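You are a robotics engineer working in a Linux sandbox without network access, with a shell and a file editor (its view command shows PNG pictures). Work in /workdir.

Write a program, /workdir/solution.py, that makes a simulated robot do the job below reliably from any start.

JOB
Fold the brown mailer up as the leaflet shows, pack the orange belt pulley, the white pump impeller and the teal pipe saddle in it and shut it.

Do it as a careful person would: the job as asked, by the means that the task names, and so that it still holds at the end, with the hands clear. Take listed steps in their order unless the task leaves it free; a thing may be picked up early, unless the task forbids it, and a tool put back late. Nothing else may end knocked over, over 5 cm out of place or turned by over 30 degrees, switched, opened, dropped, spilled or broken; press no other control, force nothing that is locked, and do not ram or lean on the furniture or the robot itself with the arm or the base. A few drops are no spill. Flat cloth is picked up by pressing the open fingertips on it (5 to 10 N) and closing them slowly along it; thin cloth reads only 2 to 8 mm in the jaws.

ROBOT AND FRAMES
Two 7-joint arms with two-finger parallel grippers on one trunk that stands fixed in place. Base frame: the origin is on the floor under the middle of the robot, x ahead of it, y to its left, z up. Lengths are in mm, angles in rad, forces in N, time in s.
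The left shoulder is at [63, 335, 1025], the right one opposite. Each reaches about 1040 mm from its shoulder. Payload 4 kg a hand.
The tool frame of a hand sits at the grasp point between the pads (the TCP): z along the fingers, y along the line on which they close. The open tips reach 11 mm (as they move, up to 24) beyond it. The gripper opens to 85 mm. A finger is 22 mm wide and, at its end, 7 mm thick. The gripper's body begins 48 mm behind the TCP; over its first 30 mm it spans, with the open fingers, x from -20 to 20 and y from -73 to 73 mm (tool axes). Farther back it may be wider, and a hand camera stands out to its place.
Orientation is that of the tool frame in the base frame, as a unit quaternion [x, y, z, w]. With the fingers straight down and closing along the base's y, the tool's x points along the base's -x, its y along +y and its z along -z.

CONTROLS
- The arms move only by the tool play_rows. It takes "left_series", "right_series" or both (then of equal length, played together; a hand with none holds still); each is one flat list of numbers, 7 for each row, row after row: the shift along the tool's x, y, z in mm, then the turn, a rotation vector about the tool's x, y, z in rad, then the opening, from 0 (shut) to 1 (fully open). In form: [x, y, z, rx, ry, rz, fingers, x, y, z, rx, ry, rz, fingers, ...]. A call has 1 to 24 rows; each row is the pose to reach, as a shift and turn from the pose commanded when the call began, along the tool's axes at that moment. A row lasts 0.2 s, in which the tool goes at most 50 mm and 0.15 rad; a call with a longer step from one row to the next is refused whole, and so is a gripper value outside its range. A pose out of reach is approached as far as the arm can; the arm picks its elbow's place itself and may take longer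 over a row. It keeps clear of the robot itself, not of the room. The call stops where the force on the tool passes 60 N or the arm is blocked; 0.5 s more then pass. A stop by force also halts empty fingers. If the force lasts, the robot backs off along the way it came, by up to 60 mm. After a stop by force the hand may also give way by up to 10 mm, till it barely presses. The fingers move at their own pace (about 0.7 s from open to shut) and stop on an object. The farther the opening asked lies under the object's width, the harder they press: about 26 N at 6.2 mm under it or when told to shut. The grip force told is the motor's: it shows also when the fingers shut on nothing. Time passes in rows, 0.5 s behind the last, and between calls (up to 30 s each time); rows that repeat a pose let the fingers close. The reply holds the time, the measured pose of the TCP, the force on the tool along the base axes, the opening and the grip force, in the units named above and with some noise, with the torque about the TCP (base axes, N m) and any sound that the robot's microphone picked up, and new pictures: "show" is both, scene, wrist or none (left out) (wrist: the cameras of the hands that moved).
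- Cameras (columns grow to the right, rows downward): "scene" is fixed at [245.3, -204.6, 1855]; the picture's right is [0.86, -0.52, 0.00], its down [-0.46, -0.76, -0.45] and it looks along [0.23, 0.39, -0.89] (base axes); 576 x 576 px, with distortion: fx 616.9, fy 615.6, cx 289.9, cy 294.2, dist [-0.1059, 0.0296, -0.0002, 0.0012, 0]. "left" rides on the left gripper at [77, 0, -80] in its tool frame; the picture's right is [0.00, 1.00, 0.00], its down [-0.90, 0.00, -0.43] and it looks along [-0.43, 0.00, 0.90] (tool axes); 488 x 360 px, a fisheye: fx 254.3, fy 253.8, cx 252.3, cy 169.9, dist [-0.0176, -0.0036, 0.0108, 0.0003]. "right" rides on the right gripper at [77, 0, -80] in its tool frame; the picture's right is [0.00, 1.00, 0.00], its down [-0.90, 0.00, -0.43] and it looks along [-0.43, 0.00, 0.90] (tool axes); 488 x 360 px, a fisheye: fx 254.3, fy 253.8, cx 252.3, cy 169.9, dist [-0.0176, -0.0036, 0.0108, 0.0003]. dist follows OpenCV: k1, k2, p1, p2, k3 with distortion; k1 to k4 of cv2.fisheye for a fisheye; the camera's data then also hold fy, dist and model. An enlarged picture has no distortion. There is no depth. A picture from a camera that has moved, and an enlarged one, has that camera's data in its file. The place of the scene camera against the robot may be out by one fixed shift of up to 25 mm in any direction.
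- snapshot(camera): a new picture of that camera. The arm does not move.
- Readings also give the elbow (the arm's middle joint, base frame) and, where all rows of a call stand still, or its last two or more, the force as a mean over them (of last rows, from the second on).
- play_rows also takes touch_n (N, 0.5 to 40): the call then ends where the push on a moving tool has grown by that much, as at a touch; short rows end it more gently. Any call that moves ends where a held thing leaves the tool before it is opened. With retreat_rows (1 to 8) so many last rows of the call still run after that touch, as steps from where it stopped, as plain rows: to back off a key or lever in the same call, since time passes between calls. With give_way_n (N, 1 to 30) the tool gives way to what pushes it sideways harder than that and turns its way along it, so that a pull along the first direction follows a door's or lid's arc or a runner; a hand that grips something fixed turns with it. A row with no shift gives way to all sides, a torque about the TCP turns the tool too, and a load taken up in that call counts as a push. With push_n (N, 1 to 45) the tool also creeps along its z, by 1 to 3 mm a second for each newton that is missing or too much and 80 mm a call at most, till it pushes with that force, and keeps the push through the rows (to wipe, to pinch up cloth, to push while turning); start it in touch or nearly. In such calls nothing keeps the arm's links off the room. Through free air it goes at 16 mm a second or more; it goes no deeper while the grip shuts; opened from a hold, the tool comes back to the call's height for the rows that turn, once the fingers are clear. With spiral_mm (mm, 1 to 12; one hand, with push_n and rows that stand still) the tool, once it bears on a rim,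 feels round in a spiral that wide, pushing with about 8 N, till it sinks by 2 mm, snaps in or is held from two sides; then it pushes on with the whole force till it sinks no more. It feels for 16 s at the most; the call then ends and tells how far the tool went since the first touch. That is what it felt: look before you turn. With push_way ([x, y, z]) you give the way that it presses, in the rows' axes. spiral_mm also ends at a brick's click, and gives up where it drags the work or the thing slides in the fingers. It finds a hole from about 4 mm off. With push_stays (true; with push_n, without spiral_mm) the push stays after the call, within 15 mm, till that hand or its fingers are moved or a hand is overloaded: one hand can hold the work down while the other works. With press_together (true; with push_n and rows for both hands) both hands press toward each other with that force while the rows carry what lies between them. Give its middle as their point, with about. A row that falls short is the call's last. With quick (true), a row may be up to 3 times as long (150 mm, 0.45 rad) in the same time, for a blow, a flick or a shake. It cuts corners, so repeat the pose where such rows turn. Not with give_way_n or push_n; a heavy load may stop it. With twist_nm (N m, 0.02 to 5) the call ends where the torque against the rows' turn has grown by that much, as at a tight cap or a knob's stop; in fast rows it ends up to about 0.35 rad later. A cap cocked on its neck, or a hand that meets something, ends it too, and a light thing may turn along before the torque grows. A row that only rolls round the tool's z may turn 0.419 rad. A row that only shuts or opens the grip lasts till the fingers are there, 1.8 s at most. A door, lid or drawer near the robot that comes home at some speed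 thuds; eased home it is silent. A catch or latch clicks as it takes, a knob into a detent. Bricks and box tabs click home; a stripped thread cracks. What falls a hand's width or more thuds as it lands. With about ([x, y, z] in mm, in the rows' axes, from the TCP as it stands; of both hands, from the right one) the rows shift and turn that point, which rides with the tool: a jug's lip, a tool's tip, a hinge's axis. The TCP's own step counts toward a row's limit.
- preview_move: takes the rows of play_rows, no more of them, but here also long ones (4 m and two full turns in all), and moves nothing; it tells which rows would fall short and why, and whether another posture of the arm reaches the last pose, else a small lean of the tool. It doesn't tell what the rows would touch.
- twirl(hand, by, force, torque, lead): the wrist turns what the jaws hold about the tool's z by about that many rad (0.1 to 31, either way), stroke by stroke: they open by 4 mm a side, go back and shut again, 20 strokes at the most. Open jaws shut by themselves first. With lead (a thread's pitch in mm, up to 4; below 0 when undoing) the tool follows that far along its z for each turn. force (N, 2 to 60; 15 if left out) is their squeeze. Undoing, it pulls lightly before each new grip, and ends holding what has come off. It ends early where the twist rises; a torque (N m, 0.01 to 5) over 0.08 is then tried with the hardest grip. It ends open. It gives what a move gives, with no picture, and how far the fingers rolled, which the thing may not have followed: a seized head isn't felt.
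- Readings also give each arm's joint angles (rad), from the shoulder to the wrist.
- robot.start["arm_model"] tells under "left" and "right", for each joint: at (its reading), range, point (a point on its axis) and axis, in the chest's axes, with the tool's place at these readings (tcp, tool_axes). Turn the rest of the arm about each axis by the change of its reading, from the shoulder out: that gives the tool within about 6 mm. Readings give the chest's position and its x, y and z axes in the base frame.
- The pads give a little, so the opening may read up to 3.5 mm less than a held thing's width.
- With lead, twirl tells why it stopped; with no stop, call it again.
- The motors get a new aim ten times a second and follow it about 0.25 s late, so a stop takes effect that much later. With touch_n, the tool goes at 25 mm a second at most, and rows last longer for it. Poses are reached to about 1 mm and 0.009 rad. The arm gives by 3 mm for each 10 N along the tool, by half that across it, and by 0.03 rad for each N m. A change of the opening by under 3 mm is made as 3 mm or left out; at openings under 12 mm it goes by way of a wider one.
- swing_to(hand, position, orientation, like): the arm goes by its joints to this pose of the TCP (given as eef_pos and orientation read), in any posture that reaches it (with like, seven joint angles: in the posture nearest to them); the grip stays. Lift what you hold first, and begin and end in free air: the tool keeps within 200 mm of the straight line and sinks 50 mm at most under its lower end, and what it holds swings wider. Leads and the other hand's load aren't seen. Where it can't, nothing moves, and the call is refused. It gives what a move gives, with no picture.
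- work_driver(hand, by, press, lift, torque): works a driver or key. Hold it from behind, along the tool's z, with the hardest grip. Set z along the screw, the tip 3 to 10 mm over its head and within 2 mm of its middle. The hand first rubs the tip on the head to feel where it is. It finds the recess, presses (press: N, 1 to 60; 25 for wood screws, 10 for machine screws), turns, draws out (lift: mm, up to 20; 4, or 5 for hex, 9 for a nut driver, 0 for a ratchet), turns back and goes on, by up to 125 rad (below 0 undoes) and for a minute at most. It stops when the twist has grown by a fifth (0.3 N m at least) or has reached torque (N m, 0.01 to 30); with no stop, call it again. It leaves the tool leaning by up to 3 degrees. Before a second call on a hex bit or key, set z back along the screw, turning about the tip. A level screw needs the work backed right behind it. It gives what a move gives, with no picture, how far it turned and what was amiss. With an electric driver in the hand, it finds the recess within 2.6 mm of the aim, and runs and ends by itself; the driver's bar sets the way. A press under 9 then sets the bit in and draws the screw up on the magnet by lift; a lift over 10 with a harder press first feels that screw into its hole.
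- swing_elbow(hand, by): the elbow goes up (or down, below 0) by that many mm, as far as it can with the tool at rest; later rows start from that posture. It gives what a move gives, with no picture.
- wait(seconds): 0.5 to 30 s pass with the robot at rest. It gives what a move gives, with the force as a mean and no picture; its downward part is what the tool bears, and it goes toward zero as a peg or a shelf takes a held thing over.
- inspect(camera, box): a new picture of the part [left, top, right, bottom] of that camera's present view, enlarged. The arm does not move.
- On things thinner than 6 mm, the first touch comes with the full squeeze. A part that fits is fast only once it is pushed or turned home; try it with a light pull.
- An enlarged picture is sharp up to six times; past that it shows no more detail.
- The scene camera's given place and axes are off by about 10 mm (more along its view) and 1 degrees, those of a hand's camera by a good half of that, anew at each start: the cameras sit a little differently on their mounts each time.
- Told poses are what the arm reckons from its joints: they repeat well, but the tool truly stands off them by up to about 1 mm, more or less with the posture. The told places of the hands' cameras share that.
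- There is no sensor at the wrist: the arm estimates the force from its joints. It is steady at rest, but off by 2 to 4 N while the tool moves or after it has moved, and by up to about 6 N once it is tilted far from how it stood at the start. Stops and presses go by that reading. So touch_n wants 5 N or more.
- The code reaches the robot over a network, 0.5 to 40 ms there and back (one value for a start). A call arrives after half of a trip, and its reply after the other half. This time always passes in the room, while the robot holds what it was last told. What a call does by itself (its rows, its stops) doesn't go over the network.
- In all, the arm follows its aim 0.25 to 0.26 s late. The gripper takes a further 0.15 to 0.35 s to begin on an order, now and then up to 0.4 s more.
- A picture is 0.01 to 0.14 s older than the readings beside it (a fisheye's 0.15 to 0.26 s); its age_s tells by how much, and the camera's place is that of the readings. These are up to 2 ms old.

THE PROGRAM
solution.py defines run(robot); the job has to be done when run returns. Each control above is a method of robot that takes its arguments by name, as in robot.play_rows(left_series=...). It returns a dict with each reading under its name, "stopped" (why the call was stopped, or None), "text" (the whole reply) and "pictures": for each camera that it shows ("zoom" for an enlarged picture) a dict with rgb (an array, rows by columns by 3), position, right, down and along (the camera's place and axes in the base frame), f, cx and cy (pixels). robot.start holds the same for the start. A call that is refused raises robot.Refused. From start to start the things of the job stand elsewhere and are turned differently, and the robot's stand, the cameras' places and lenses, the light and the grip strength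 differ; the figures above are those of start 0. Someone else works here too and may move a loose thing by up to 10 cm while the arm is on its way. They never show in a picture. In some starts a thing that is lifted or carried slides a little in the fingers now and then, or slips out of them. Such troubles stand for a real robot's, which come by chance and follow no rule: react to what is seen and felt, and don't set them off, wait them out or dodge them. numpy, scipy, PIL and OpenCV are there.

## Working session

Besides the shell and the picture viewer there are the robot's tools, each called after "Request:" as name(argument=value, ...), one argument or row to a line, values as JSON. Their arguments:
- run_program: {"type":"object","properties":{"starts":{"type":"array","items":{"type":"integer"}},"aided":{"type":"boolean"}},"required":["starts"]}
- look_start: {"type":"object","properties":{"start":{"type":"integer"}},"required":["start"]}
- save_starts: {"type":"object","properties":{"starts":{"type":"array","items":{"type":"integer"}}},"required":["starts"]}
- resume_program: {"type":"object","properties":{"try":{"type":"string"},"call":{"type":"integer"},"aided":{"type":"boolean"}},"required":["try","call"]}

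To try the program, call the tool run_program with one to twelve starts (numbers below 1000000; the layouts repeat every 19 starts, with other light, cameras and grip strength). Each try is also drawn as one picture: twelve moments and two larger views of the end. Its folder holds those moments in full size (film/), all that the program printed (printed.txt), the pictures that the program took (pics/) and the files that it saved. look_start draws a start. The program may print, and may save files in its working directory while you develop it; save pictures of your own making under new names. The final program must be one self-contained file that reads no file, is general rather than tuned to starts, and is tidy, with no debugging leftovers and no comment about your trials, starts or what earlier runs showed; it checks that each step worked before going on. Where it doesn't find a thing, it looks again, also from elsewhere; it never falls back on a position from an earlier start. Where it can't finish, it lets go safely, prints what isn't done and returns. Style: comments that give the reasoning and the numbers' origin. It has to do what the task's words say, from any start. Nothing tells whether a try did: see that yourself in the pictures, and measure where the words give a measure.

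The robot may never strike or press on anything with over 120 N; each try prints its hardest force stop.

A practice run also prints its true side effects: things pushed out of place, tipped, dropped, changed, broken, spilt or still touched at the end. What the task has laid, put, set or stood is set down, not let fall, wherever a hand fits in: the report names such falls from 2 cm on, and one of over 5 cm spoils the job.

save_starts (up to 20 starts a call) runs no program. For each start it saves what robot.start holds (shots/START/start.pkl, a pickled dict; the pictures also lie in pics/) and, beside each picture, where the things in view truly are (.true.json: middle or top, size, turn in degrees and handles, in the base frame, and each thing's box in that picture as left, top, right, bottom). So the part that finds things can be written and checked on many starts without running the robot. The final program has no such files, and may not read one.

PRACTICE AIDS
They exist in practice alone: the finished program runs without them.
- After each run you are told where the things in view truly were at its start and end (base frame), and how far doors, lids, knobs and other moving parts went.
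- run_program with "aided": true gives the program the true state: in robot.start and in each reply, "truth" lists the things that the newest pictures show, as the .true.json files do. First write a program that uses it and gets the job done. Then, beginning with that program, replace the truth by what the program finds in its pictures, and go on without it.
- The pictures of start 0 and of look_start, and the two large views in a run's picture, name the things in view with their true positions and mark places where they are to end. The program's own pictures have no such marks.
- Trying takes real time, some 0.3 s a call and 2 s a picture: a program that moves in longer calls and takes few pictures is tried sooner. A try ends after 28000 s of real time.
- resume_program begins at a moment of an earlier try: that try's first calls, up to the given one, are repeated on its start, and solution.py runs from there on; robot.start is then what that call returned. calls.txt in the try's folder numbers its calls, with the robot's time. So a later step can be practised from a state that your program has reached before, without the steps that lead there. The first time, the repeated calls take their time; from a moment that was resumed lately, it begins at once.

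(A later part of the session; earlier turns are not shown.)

View /workdir/pics/v.png

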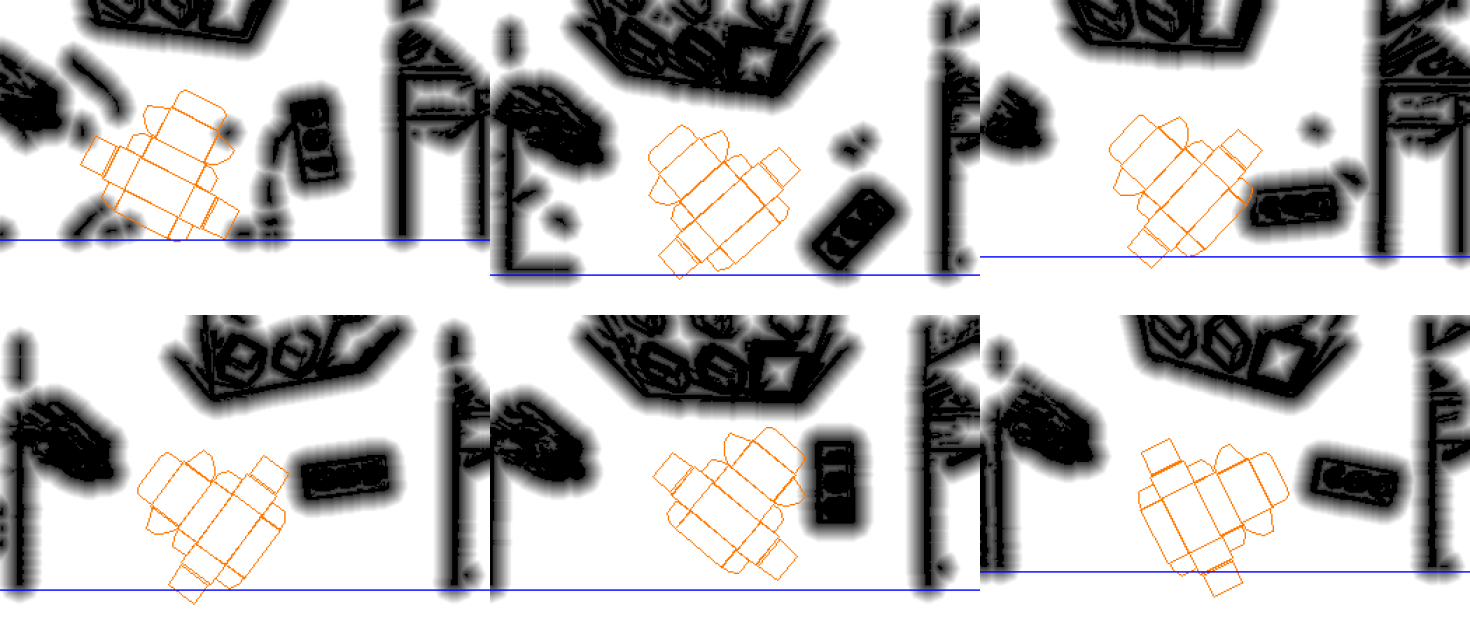

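```bash
cd /workdir && ls && ls src dev
```

```text
__pycache__
cat.py
dev
lg.sh
mk.sh
mk2.sh
pics
runs
shots
solution.py
src
start0
truth_tab.py
dev:
aid.py
cam.py
drv.py
e1.py
e10.py
e11.py
e12.py
e13.py
e14.py
e15.py
e16.py
e17.py
e18.py
e19.py
e2.py
e20.py
e21.py
e22.py
e23.py
e24.py
e3.py
e4.py
e5.py
e6.py
e7.py
e8.py
e9.py
geo.py
kin.py
lib0.py
load.py
model.py
oldhands.py
p0.py
pk.py
s1.py
t1.py
t2.py
t3.py
t4.py
t5.py
t6.py
t7.py
t8.py
t9.py
x0.py

src:
a_base.py
b_mailer.py
c_arms.py
d_eyes.py
f_job.py
```

```bash
cd /workdir && cat src/a_base.py src/b_mailer.py src/c_arms.py
```

```text
import re

import cv2
import numpy as np
from scipy.spatial.transform import Rotation

DEG = np.pi / 180
SIDE = {"right": 1, "left": -1}          # sign of u (below) on each hand's side
OTHER = {"right": "left", "left": "right"}
UP = np.array([0.0, 0.0, 1.0])


class Trouble(Exception):
    """A step has not worked."""


def unit(v):
    v = np.asarray(v, float)
    return v / np.linalg.norm(v)


def turn(v):
    """Rotation matrix of a rotation vector."""
    return cv2.Rodrigues(np.asarray(v, float))[0]


def turn_of(R):
    return Rotation.from_matrix(R).as_rotvec()


def heading(deg):
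    return np.array([np.cos(deg * DEG), np.sin(deg * DEG), 0.0])


def span(a, b, step):
    """Evenly spaced values from a to b, both included, at most step apart."""
    return np.linspace(a, b, max(2, int(np.ceil(abs(b - a) / step)) + 1))


# ---------------------------------------------------------------- the mailer
# Its own axes: u along the long side, v toward the lid, z up from the table,
# with the origin under the middle of the floor panel. All sizes were measured
# on the flat blank.

CARD = 3.0
FLOOR_U, FLOOR_V = 88.3, 51.5            # creases round the floor
WALL = 68.0                              # crease to crease, all four walls
EAR_U, WING_U = 85.0, 77.0               # creases of the ears and the lid's wings
TOP_U, INNER_U = FLOOR_U + WALL, FLOOR_U + WALL + 7.0
LID_V, TUCK_V = FLOOR_V + WALL, 219.0


def both_sides(half):
    return half + [(-u, v) for u, v in half[::-1]]


def cut_panels():
    """name: (parent, point on the crease, its axis, outline on the flat blank)."""
    panels = {
        "floor": (None, None, None, both_sides([(FLOOR_U, -FLOOR_V), (FLOOR_U, FLOOR_V)])),
        "front": ("floor", (0, -FLOOR_V), (-1, 0), both_sides([(86.5, -LID_V), (86.5, -FLOOR_V)])),
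        "back": ("floor", (0, FLOOR_V), (1, 0), both_sides([(86.5, FLOOR_V), (86.5, LID_V)])),
        "lid": ("back", (0, LID_V), (1, 0), both_sides([(78.5, LID_V), (78.5, TUCK_V)])),
        "tuck": ("lid", (0, TUCK_V), (1, 0), both_sides(
            [(73.5, TUCK_V), (73.5, 259), (70.5, 270), (62.5, 278), (51.5, 281)])),
    }
    ear = [(EAR_U, 53.5), (131, 53.5), (135, 57), (135, 100), (110, 115.5), (EAR_U, 116.5)]
    flaps = [
        ("front ear", "front", EAR_U, [(u, -v) for u, v in ear[::-1]]),
        ("back ear", "back", EAR_U, ear),
        ("wing", "lid", WING_U, [(WING_U, 121), (86, 121.5), (100, 125.5), (113, 134),
                                 (126, 147), (138.5, 163.5), (138.5, 191), (WING_U, 213)]),
        ("outer", "floor", FLOOR_U, [(FLOOR_U, -52.5), (TOP_U, -52.5), (TOP_U, 52.5), (FLOOR_U, 52.5)]),
        ("top", "outer", TOP_U, [(TOP_U, -48), (INNER_U, -48), (INNER_U, 48), (TOP_U, 48)]),
        ("inner", "top", INNER_U, [(INNER_U, -48), (231, -45), (231, 45), (INNER_U, 48)]),
    ]
    for hand, s in SIDE.items():
        for name, parent, at, outline in flaps:
            if parent in ("outer", "top"):
                parent = f"{hand} {parent}"
            panels[f"{hand} {name}"] = (parent, (s * at, 0), (0, -s),
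                                        [(s * u, v) for u, v in outline[::s]])
    return panels


PANELS = cut_panels()
CREASES = [name for name in PANELS if name != "floor"]


class Mailer:
    """Where the mailer lies, and the angle of each crease (degrees from flat)."""

    def __init__(self, origin, yaw, angles=None):
        self.origin = np.array(origin, float)
        self.yaw = float(yaw)
        self.angles = dict.fromkeys(CREASES, 0.0)
        self.angles.update(angles or {})
        self.axes = turn(UP * self.yaw * DEG)
        self.frames = {"floor": (self.axes, self.at(0, 0, CARD / 2))}

    def bent(self, angles):
        return Mailer(self.origin, self.yaw, {**self.angles, **angles})

    def moved(self, shift, yaw=0.0):
        return Mailer(self.origin + shift, self.yaw + yaw, self.angles)

    def at(self, u, v, z):
        return self.origin + self.axes @ np.array([u, v, z], float)

    def frame(self, name):
        """Turn and shift that take flat (u, v, height over the card's middle) to the base frame."""
        if name not in self.frames:
            parent, point, axis, _ = PANELS[name]
            R, t = self.frame(parent)
            fold = turn(np.array([*axis, 0.0]) * self.angles[name] * DEG)
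            point = np.array([*point, 0.0])
            self.frames[name] = R @ fold, t + R @ (point - fold @ point)
        return self.frames[name]

    def on(self, name, u, v, height=0.0):
        R, t = self.frame(name)
        return t + R @ np.array([u, v, height], float)

    def outline(self, name, height=0.0):
        R, t = self.frame(name)
        return np.array([(u, v, height) for u, v in PANELS[name][3]]) @ R.T + t

    def corners(self):
        """The corners of each panel, on both of its faces."""
        return [np.vstack([self.outline(name, h * CARD / 2) for h in (1, -1)]) for name in PANELS]


# ------------------------------------------------------------------ the arms

FINGER_X, FINGER_Y = 11.0, 6.6           # half width and thickness of a fingertip
OPEN = 85.0
FINGERS_DOWN = np.diag([1.0, -1.0, -1.0])


def finger_reach(gap):
    """How far the tips stand beyond the TCP: they swing on 57.5 mm links, from 11 (open) to 24."""
    return np.sqrt(57.5 ** 2 - (gap / 2 - 5.5) ** 2) - 33.2


def attitude(lean, toward, camera):
    """Tool axes of a hand that leans from upright by lean toward a heading; camera is the
    heading of its camera before it leans (degrees)."""
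    return turn(heading(toward + 90) * lean * DEG) @ turn(UP * camera * DEG) @ FINGERS_DOWN


class Pose:
    """A hand's pose: the point between its fingertips' ends, its axes and the jaws' gap."""

    def __init__(self, tip, axes, gap=0.0):
        self.tip, self.axes, self.gap = np.array(tip, float), axes, float(gap)

    @property
    def tcp(self):
        return self.tip - self.axes[:, 2] * finger_reach(self.gap)

    def moved(self, shift):
        return Pose(self.tip + shift, self.axes, self.gap)

    def back(self, distance):
        return self.moved(-distance * self.axes[:, 2])

    def jaws(self, gap):
        return Pose(self.tip, self.axes, gap)

    def raised(self, z):
        return self.moved(UP * max(0.0, z - self.tip[2]))


def gaze(eye, target, camera):
    """The pose of an open hand whose camera, at eye, has target a little above the picture's
    middle, where the fingers do not hide it."""
    axes = attitude(0, 0, camera)
    ray, wanted = axes @ [-np.sin(16 * DEG), 0, np.cos(16 * DEG)], unit(target - eye)
    axis = np.cross(ray, wanted)
    axes = turn(axis * np.arccos(ray @ wanted) / np.linalg.norm(axis)) @ axes
    return Pose(eye + axes @ [-77, 0, 80 + finger_reach(OPEN)], axes, OPEN)


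def hand_balls(pose):
    """Rows of x, y, z, radius: balls that cover a hand, with some room for a camera's error."""
    half, tip = pose.gap / 2, finger_reach(pose.gap)
    balls = [(0, 0, -75, 36), (83, 0, -92, 28), (55, 0, -165, 55)]
    balls += [(0, 0, z, 52) for z in range(-125, -330, -40)]
    for s in (1, -1):
        balls += [(0, s * (half + 3), tip - back, 15) for back in (6, 18, 30)]
        balls += [(0, s * (half + 16), tip - 50, 23), (0, s * (half / 2 + 28), -62, 27)]
    balls = np.array(balls, float)
    return np.c_[balls[:, :3] @ pose.axes.T + pose.tcp, balls[:, 3]]


class Chain:
    """Kinematics of one arm, from the model that the robot gives."""

    def __init__(self, start, hand):
        model = start["arm_model"][hand]
        chest, at = np.array(start["chest axes"]).T, np.array(start["chest position"])
        self.side = SIDE[hand]
        self.zero = np.array(model["at"])
        self.points = np.array(model["point"]) @ chest.T + at
        self.axes = np.array([unit(chest @ a) for a in model["axis"]])
        self.tcp = chest @ model["tcp"] + at
        self.tool = Rotation.from_matrix(chest @ np.array(model["tool_axes"]).T).as_matrix()

    def wrist(self, pose):
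        return pose.tcp - np.linalg.norm(self.tcp - self.points[5]) * pose.axes[:, 2]

    def slack(self, pose):
        """How far the wrist is inside its range, 250 to 730 mm from the shoulder."""
        return 240 - abs(np.linalg.norm(self.wrist(pose) - self.points[1]) - 490)

    def posture(self, pose, swivel):
        """Joint angles for a pose, with the elbow swivelled outward from the top by so many
        degrees. Each pair of joints points one link: upper arm, forearm, hand."""
        shoulder, elbow, wrist = self.points[1::2]
        upper, fore = np.linalg.norm(elbow - shoulder), np.linalg.norm(wrist - elbow)
        reach = self.wrist(pose) - shoulder
        distance, line = np.linalg.norm(reach), unit(reach)
        along = min(upper, (distance ** 2 + upper ** 2 - fore ** 2) / (2 * distance))
        aside = turn(line * self.side * swivel * DEG) @ unit(UP - line * line[2])
        first = line * along + aside * np.sqrt(upper ** 2 - along ** 2)
        links = [(self.axes[2] * (self.axes[2] @ (elbow - shoulder)), first),
                 (self.axes[4] * (self.axes[4] @ (wrist - elbow)), reach - first),
                 (self.tool[:, 2], pose.axes[:, 2])]
        links = [link for link in links for _ in range(2)] + [(self.tool[:, 0], pose.axes[:, 0])]
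        R, turns = np.eye(3), []
        for axis, (link, goal) in zip(self.axes, links):
            a, b = np.cross(axis, link), np.cross(axis, R.T @ goal)
            turns.append(np.arctan2(axis @ np.cross(a, b), a @ b))
            R = R @ turn(axis * turns[-1])
        return (self.zero + turns + np.pi) % (2 * np.pi) - np.pi


class Hands:
    """Moves both hands through poses given in the base frame."""

    def __init__(self, robot):
        self.robot = robot
        self.now = robot.start
        self.chains = {hand: Chain(robot.start, hand) for hand in SIDE}
        self.aim = {}
        for hand in SIDE:
            self.take_reading(hand, self.now[f"{hand}_grip_width"])

    def call(self, control, **arguments):
        reply = getattr(self.robot, control)(**arguments)
        if "left_eef_pos" in reply:
            self.now = reply
        return reply

    def measured(self, hand, gap=None):
        axes = Rotation.from_quat(self.now[f"{hand}_orientation"]).as_matrix()
        gap = min(OPEN, self.now[f"{hand}_grip_width"]) if gap is None else gap
        return Pose(self.now[f"{hand}_eef_pos"] + axes[:, 2] * finger_reach(gap), axes, gap)

    def take_reading(self, hand, gap):
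        self.aim[hand] = self.measured(hand, min(gap, OPEN))

    def rows_through(self, ways, step):
        """Poses 0.2 s apart along the ways, which the hands follow in step with each other."""
        rows = {hand: [] for hand in ways}
        last = {hand: self.aim[hand] for hand in ways}
        for i in range(max(map(len, ways.values()))):
            goal = {hand: way[min(i, len(way) - 1)] for hand, way in ways.items()}
            twist = {hand: turn_of(last[hand].axes.T @ goal[hand].axes) for hand in ways}
            n = int(np.ceil(max(max(np.linalg.norm(goal[h].tip - last[h].tip) / step,
                                    np.linalg.norm(twist[h]) / 0.13,
                                    abs(goal[h].gap - last[h].gap) / 20, 0.5) for h in ways)))
            for hand in ways:
                a, b = last[hand], goal[hand]
                rows[hand] += [Pose(a.tip + (b.tip - a.tip) * k, a.axes @ turn(twist[hand] * k),
                                    a.gap + (b.gap - a.gap) * k) for k in np.arange(1, n + 1) / n]
            last = goal
        return rows

    def go(self, ways, step=30.0, loose=False, **options):
        """Follow ways ({hand: [poses]}) at step mm a row. True if a touch ended the move.
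        Loose moves fold card between open jaws, where it may come and go as it likes."""
        rows = self.rows_through(ways, step)
        while any(rows.values()):
            series = {}
            for hand, poses in rows.items():
                base = self.aim[hand]
                series[f"{hand}_series"] = [
                    float(x) for p in poses[:24]
                    for x in (*base.axes.T @ (p.tcp - base.tcp), *turn_of(base.axes.T @ p.axes),
                              p.gap / OPEN)]
            reply = self.call("play_rows", **series, **options)
            stopped = reply["stopped"] or "".join(
                line for line in reply["text"].split("\n") if "out of reach" in line)
            if not stopped:
                self.aim.update({hand: poses[:24][-1] for hand, poses in rows.items()})
                rows = {hand: poses[24:] for hand, poses in rows.items()}
                continue
            row = re.search(r"row (\d+)", stopped)
            done = int(row.group(1)) if row else 1
            for hand, poses in rows.items():
                self.take_reading(hand, poses[:done][-1].gap)
            if "touch_n" in options and "as much as was asked" in stopped:
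                return True
            if not (loose and "left the tool" in stopped):
                raise Trouble(stopped)
            rows = self.rows_through({hand: poses[done - 1:] for hand, poses in rows.items()}, step)
        return False

    def move(self, hand, *poses, **options):
        return self.go({hand: list(poses)}, **options)

    def wait(self, seconds):
        self.call("wait", seconds=seconds)

    def swing(self, hand, pose):
        """Go to a pose by the joints. Rows alone let the elbow drift into a joint's stop, so each
        piece of work begins in a known posture: elbow up and a little outward."""
        for swivel in (25, 45, 5):
            try:
                self.call("swing_to", hand=hand, position=pose.tcp.tolist(),
                          orientation=Rotation.from_matrix(pose.axes).as_quat().tolist(),
                          like=self.chains[hand].posture(pose, swivel).tolist())
                break
            except self.robot.Refused as refusal:
                print(f"{hand} arm cannot swing: {refusal}")
        self.take_reading(hand, self.aim[hand].gap)
        self.move(hand, pose)

    def balls(self):
        """Balls that cover both hands and forearms."""
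        balls = []
        for hand in SIDE:
            pose = self.measured(hand)
            forearm = np.linspace(self.chains[hand].wrist(pose), self.now[f"{hand}_elbow"], 6)
            balls += [hand_balls(pose), np.c_[forearm, [70] * 6]]
        return np.vstack(balls)
```

```bash
cd /workdir && cat src/d_eyes.py src/f_job.py
```

```text
# ------------------------------------------------------------------ pictures
# Colours are taken relative to the bare table and divided by brightness, so light and shade
# drop out. "Warm" is red less blue: card 0.49, pulley 1.1, impeller 0.1, saddle -0.6.

CARD_WARM = 0.49
USUAL_TABLE = 750.0                      # only a first guess; the height is measured


class Camera:
    """What is learnt about a hand's camera: its colour cast, and the error of its mount
    (a shift in mm and a turn in degrees, in the camera's own axes)."""

    def __init__(self):
        self.cast = None
        self.mount = np.zeros(6)


class Picture:
    def __init__(self, shot, camera, balls):
        self.shot, self.camera = shot, camera
        rgb = shot["rgb"].astype(np.float32)
        if camera.cast is None:
            # The first picture shows mostly table, which is brighter than the floor.
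            lit = rgb[rgb.mean(2) > np.median(rgb.mean(2))] + 1
            warm = (lit[:, 0] - lit[:, 2]) / lit.mean(1)
            table = np.median(lit[warm < np.percentile(warm, 30) + 0.1], axis=0)
            camera.cast = (table / table.mean()).astype(np.float32)
        rgb /= camera.cast
        self.bright = rgb.mean(2) + 4        # the 4 keeps the grain of black parts from counting
        self.warm = (rgb[..., 0] - rgb[..., 2]) / self.bright
        self.green = (rgb[..., 1] - (rgb[..., 0] + rgb[..., 2]) / 2) / self.bright
        self.clear = self.clear_of(balls)

    def place(self, mount=None):
        """The camera's true position and axes."""
        mount = self.camera.mount if mount is None else mount
        told = np.array([self.shot[axis] for axis in ("right", "down", "along")]).T
        return self.shot["position"] + told @ mount[:3], told @ turn(mount[3:] * DEG)

    def pixels(self, rays):
        """Where rays, in the camera's axes, meet the fisheye picture."""
        out = np.hypot(rays[..., 0], rays[..., 1]) + 1e-9
        angle = np.arctan2(out, rays[..., 2])
        scale = angle * np.polyval([*self.shot["dist"][::-1], 1], np.minimum(angle, 1.3) ** 2) / out
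        return ((rays[..., 0] * scale * self.shot["f"] + self.shot["cx"]).astype(np.float32),
                (rays[..., 1] * scale * self.shot["fy"] + self.shot["cy"]).astype(np.float32))

    def clear_of(self, balls):
        """1 where neither the robot nor the lens's dark rim is in the way."""
        position, axes = self.place()
        rows, columns = np.indices(self.bright.shape)
        x, y = (columns - self.shot["cx"]) / self.shot["f"], (rows - self.shot["cy"]) / self.shot["fy"]
        angle = np.hypot(x, y)
        rays = np.dstack([x * np.sinc(angle / np.pi), y * np.sinc(angle / np.pi), np.cos(angle)])
        clear = angle < 1.0
        for ball in balls:
            middle = (ball[:3] - position) @ axes
            if middle @ middle > (ball[3] + 5) ** 2:        # not the camera's own ball
                clear &= rays @ middle < np.sqrt(middle @ middle - ball[3] ** 2)
        return clear.astype(np.float32)

    def sample(self, points, *layers):
        """The layers' values at a grid of points of the base frame."""
        position, axes = self.place()
        at = self.pixels((points - position) @ axes)
        return [cv2.remap(layer, *at, cv2.INTER_LINEAR) for layer in layers]


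class Silhouette:
    """The card in a picture, redrawn without distortion round the place where the mailer is
    thought to be, at one pixel for so many of the camera's."""

    def __init__(self, picture, mailer, coarse, margin):
        self.picture, self.focal = picture, picture.shot["f"] / coarse
        position, axes = picture.place()
        rays = (np.vstack(mailer.corners()) - position) @ axes
        ahead = unit((rays / np.linalg.norm(rays, axis=1)[:, None]).mean(0))
        across = unit(np.cross([0, 1, 0], ahead))
        self.aim = np.array([across, np.cross(ahead, across), ahead]).T
        flat = rays @ self.aim
        flat = flat[:, :2] / np.maximum(flat[:, 2:], 1)
        room = margin / np.linalg.norm(rays, axis=1).mean()
        self.corner, far = np.maximum(flat.min(0) - room, -1.4), np.minimum(flat.max(0) + room, 1.4)
        x, y = np.meshgrid(*(np.arange(a, b, 1 / self.focal) for a, b in zip(self.corner, far)))
        at = picture.pixels(np.dstack([x, y, np.ones_like(x)]) @ self.aim.T)
        known = picture.clear * (picture.warm < 1.7 * CARD_WARM)
        layers = np.dstack([np.clip(picture.warm / CARD_WARM * 1.6 - 0.3, 0, 1), known])
        layers = cv2.remap(cv2.blur(layers, (coarse | 1, coarse | 1)), *at, cv2.INTER_LINEAR)
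        self.card, self.known = layers[..., 0], layers[..., 1] > 0.9

    def drawn(self, corners, mount=None):
        """The model's silhouette, drawn three times as fine and shrunk, for smooth edges."""
        position, axes = self.picture.place(mount)
        canvas = np.zeros(np.multiply(self.card.shape, 3), np.uint8)
        for points in corners:
            rays = (points - position) @ axes @ self.aim
            at = (rays[:, :2] / np.maximum(rays[:, 2:], 10) - self.corner) * self.focal * 3 + 1
            cv2.fillConvexPoly(canvas, cv2.convexHull(np.int32(at * 16)), 255, shift=4)
        return cv2.resize(canvas, self.card.shape[::-1], interpolation=cv2.INTER_AREA) / np.float32(255)

    def misfit(self, corners, mount=None):
        return cv2.GaussianBlur((self.drawn(corners, mount) - self.card) * self.known, (0, 0), 1.2).ravel()


def cost(views, mailer):
    corners = mailer.corners()
    return sum(np.square(view.misfit(corners)).sum() for view in views)


def search_pose(pictures, mailer, reach, yaws):
    """The best of a coarse grid of poses round the given one."""
    views = [Silhouette(picture, mailer, 8, reach + 150) for picture in pictures]
    shifts = span(-reach, reach, 30)
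    return min((mailer.moved([x, y, 0], yaw) for x in shifts for y in shifts for yaw in yaws),
               key=lambda candidate: cost(views, candidate))


def search_angles(pictures, mailer, creases):
    """Try each crease over its whole range. One that hardly shows keeps its expected angle."""
    views = [Silhouette(picture, mailer, 2, 80) for picture in pictures]
    for name in creases:
        expected = mailer.angles[name]
        mailer = min((mailer.bent({name: angle}) for angle in [expected, *range(-10, 125, 10)]),
                     key=lambda m: cost(views, m) + 0.3 * abs(m.angles[name] - expected))
    return mailer


def fit(pictures, mailer, creases=(), height=False, cameras=(), levels=(6, 3, 1)):
    """Gauss-Newton fit of the mailer's pose and the named creases to its silhouettes, from coarse
    to fine; if asked, also of the table's height and the cameras' mounts."""
    n = 4 + len(creases)
    step = np.r_[0.7, 0.7, 0.7, 0.25, [0.8] * len(creases), ([0.7] * 3 + [0.15] * 3) * len(cameras)]
    doubt = np.r_[50, 50, 50, 20, [12] * len(creases), ([4] * 3 + [0.5] * 3) * len(cameras)]
    x = np.r_[np.zeros(n), np.ravel([camera.mount for camera in cameras])]

    def model(x):
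        return mailer.moved(x[:3], x[3]).bent({c: mailer.angles[c] + a for c, a in zip(creases, x[4:])})

    for coarse in levels:
        views = [Silhouette(picture, model(x), coarse, 10 + 8 * coarse) for picture in pictures]
        for _ in range(4 if coarse > 1 else 3):
            normal, pull = np.diag(doubt ** -2.0), x * doubt ** -2.0
            for view in views:
                own = [j for k, camera in enumerate(cameras) if camera is view.picture.camera
                       for j in range(n + 6 * k, n + 6 * k + 6)]
                free = [j for j in range(n) if j != 2 or height] + own

                def misfit(x):
                    return view.misfit(model(x).corners(), x[own] if own else None)

                nudges = np.diag(step * coarse)[free]
                slopes = np.array([(misfit(x + d) - misfit(x - d)) / (2 * d.sum()) for d in nudges])
                normal[np.ix_(free, free)] += slopes @ slopes.T
                pull[free] += slopes @ misfit(x)
            x -= np.linalg.solve(normal, pull)
            for k, camera in enumerate(cameras):
                camera.mount = x[n + 6 * k:n + 6 * k + 6].copy()
    return model(x)


def agreement(picture, mailer):
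    """The share of the model's outline that has card just inside it and none just outside."""
    view = Silhouette(picture, mailer, 1, 20)
    shape = np.uint8(view.drawn(mailer.corners()) > 0.5)
    inside, outside = (cv2.distanceTransform(mask, cv2.DIST_L2, 3) for mask in (shape, 1 - shape))
    rim = (np.abs(inside + outside - 4.5) < 1) & view.known
    return 2 * np.mean((view.card[rim] > 0.5) == (shape[rim] > 0)) - 1 if rim.sum() > 400 else 0.0


def grid(xs, ys, z):
    """Points of a level plane; the first index runs along x, the second along y."""
    return np.stack(np.meshgrid(xs, ys, [z], indexing="ij"), -1)[:, :, 0]


def find_blank(pictures):
    """A rough pose of the flat blank: the biggest patch of card, tried every way round."""
    points = grid(np.arange(150, 900, 6.0), np.arange(-500, 700, 6.0), USUAL_TABLE)
    card = np.zeros(points.shape[:2], np.uint8)
    for picture in pictures:
        warm, clear = picture.sample(points, picture.warm, picture.clear)
        card |= (np.abs(warm - CARD_WARM) < 0.2) & (clear > 0.9)
    depth = cv2.GaussianBlur(np.float32(card), (0, 0), 15)
    middle = points[np.unravel_index(depth.argmax(), depth.shape)]
    # The card's middle lies about 50 mm from the floor panel's, toward the lid.
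    views = [Silhouette(picture, Mailer(middle, 0), 8, 200) for picture in pictures]
    rough = min((Mailer(middle - 50 * heading(yaw + 90), yaw) for yaw in range(-270, 90, 10)),
                key=lambda candidate: cost(views, candidate))
    return search_pose(pictures, rough, 30, (-10, 0, 10))


def front_edge(pictures, mailer, y):
    """x of the table's near edge about y: the first sharp fall in brightness toward the robot."""
    xs, found = np.arange(mailer.origin[0] + 60, 100, -1.0), []
    for picture in pictures:
        bright, warm, clear = picture.sample(grid(xs, np.arange(y - 200, y + 200, 5.0), mailer.origin[2]),
                                             picture.bright, picture.warm, picture.clear)
        level = np.log(cv2.blur(bright, (1, 3)) + 1)
        fall = level[:-4] - level[4:]
        bare = cv2.erode(np.uint8((clear > 0.9) & (np.abs(warm) < 0.25) | (clear > 0.9) & (bright < 40)),
                         np.ones((15, 1), np.uint8))[2:-2]
        for column, seen in zip((fall * bare).T, bare.T):
            first = np.argmax(column > 0.15)
            if column[first] > 0.15 and seen[max(first - 3, 0):first + 6].all():
                found.append(xs[first + 2 + np.argmax(column[first:first + 6])])
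    # Rims of other things give scattered answers; the edge gives the same one all along.
    found = np.array(found)
    votes = [np.sum(np.abs(found - x) < 3) for x in found]
    if max(votes, default=0) < 25:
        raise Trouble("the table's edge was not seen")
    return np.median(found[np.abs(found - found[np.argmax(votes)]) < 3])


class Room:
    """How far each spot of the table is from the nearest thing other than the mailer. The table
    is plain and its shadows are soft, so any sharp contour counts as a thing."""

    CELL = 4.0

    def __init__(self, pictures, mailer, edge):
        self.xs, self.ys = np.arange(100, 1000, self.CELL), np.arange(-600, 800, self.CELL)
        points = grid(self.xs, self.ys, mailer.origin[2])
        blank = np.zeros(points.shape[:2], np.uint8)
        for corners in mailer.corners():
            cv2.fillConvexPoly(blank, cv2.convexHull(np.int32(self.cells(corners)[:, ::-1])), 1)
        wide = np.ones((7, 7), np.uint8)
        taken = np.zeros_like(blank)
        for picture in pictures:
            bright, warm, clear = picture.sample(points, picture.bright, picture.warm, picture.clear)
            contour = sum(cv2.morphologyEx(cv2.blur(layer, (2, 2)), cv2.MORPH_GRADIENT, np.ones((3, 3)))
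                          for layer in (np.log(bright + 1), 0.5 * warm))
            taken |= (contour > 0.2) & (cv2.erode(clear, wide) > 0.9)
        taken[(cv2.dilate(blank, wide) > 0) | (points[..., 0] < edge + 12)] = 0
        self.distance = cv2.distanceTransform(1 - taken, cv2.DIST_L2, 3) * self.CELL

    def cells(self, points):
        return np.rint((points[..., :2] - [self.xs[0], self.ys[0]]) / self.CELL).astype(int)

    def clearance(self, points):
        cells = np.clip(self.cells(points), 0, np.subtract(self.distance.shape, 1))
        return self.distance[cells[..., 0], cells[..., 1]].min()


PART_HEIGHT = 16.0
PARTS = {"orange belt pulley": 46.0, "white pump impeller": 48.0, "teal pipe saddle": 23.0}  # width to grip


def find_part(picture, name, near, reach, top):
    """Middle and heading of a part whose top is at the given height, or None. The search runs
    over a square round near, drawn from above at 1.5 mm a pixel."""
    xs, ys = (np.arange(c - reach - 40, c + reach + 40, 1.5) for c in near[:2])
    points = grid(xs, ys, top - 4)
    bright, warm, green, clear = picture.sample(points, picture.bright, picture.warm, picture.green,
                                                picture.clear)
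    if "orange" in name:
        mask, area = (warm > 0.78) & (green < -0.08), 1900
    elif "teal" in name:
        mask, area = (warm < -0.2) & (green > 0.16), 750
    else:
        # Vanes and their shadows make the impeller the only colourless thing that is rough all over.
        rough = cv2.blur(np.abs(cv2.Laplacian(cv2.blur(np.log(bright + 1), (2, 2)), -1, ksize=3)), (5, 5))
        ground = cv2.medianBlur(np.uint8(np.clip(bright, 0, 255)), 71)
        mask, area = (np.abs(warm - 0.1) < 0.15) & ((bright > 1.12 * ground) | (warm > 0.06) & (rough > 0.15)), 1900
    mask = np.uint8(mask & (clear > 0.9))
    if area > 1000:
        disc = lambda size: cv2.getStructuringElement(cv2.MORPH_ELLIPSE, (size, size))
        mask = cv2.morphologyEx(cv2.morphologyEx(mask, cv2.MORPH_CLOSE, disc(5)), cv2.MORPH_OPEN, disc(13))
    best = None
    for contour in cv2.findContours(mask, cv2.RETR_EXTERNAL, cv2.CHAIN_APPROX_NONE)[0]:
        (column, row), sides, angle = cv2.minAreaRect(contour)
        long, short = np.sort(sides)[::-1] * 1.5
        error = abs(long - 50) + abs(short - PARTS[name])
        hidden = cv2.dilate(cv2.drawContours(np.zeros_like(mask), [contour], 0, 1), np.ones((5, 5))) * (clear < 0.9)
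        if error < 22 and not hidden.any() and (best is None or error < best[0]):
            middle = np.array([xs[0] + 1.5 * row, ys[0] + 1.5 * column, top])
            best = error, middle, 90 - angle - 90 * (sides[0] < sides[1])
    return best and best[1:]


# ------------------------------------------------------------------- the job


class Job:
    def __init__(self, robot):
        self.hands = Hands(robot)
        self.cameras = {hand: Camera() for hand in SIDE}
        self.box = self.room = self.edge = None

    def photo(self, hand):
        self.hands.wait(0.5)             # a picture may be a quarter of a second old
        shot = self.hands.call("snapshot", camera=hand)["pictures"][hand]
        return Picture(shot, self.cameras[hand], self.hands.balls())

    def station(self, hand, axes=attitude(0, 0, 0), gap=OPEN):
        """A place out at the hand's own side of the mailer and higher than it, where the arm may
        swing. A hand that leans outward stays nearer."""
        out = np.array([0.0, -SIDE[hand], 0.0])
        tip = self.box.origin + out * (380 + 120 * axes[:, 2] @ out) + UP * 270
        tip[0] = np.clip(tip[0], 400, 470)
        return Pose(tip, axes, gap)

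    def survey(self):
        """Find the blank, the table's height and edge and the free room, and calibrate the cameras."""
        hands = self.hands
        for height in (440, 520):
            wide = []
            for hand, s in SIDE.items():
                spot = np.array([480, 70 - s * 220, USUAL_TABLE])
                hands.swing(hand, gaze(spot + [-40, -s * 80, height], spot, 0))
            wide = [self.photo(hand) for hand in SIDE]
            self.box = fit(wide, find_blank(wide), height=True)
            if max(agreement(picture, self.box) for picture in wide) > 0.3:
                break
        else:
            raise Trouble("the flat mailer was not found")
        # Seen with the hand turned three ways, the blank shows how each camera is mounted.
        near, middle = [], self.box.at(0, 50, 0)
        for hand, s in SIDE.items():
            hands.swing(OTHER[hand], self.station(OTHER[hand]))
            home = unit((hands.chains[hand].points[1] - middle) * [1, 1, 0])
            for camera in (0, -s * 65, s * 85):
                for nearer in range(40, 300, 20):
                    pose = gaze(middle + UP * 350 + home * nearer + heading(camera) * 30, middle, camera)
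                    if hands.chains[hand].slack(pose) > 30:
                        break
                hands.swing(hand, pose)
                near.append(self.photo(hand))
        hands.swing("left", self.station("left"))
        self.box = fit(near, self.box, height=True, cameras=list(self.cameras.values()))
        self.edge = front_edge(wide + near, self.box, 120)
        self.room = Room(wide + near, self.box, self.edge)
```

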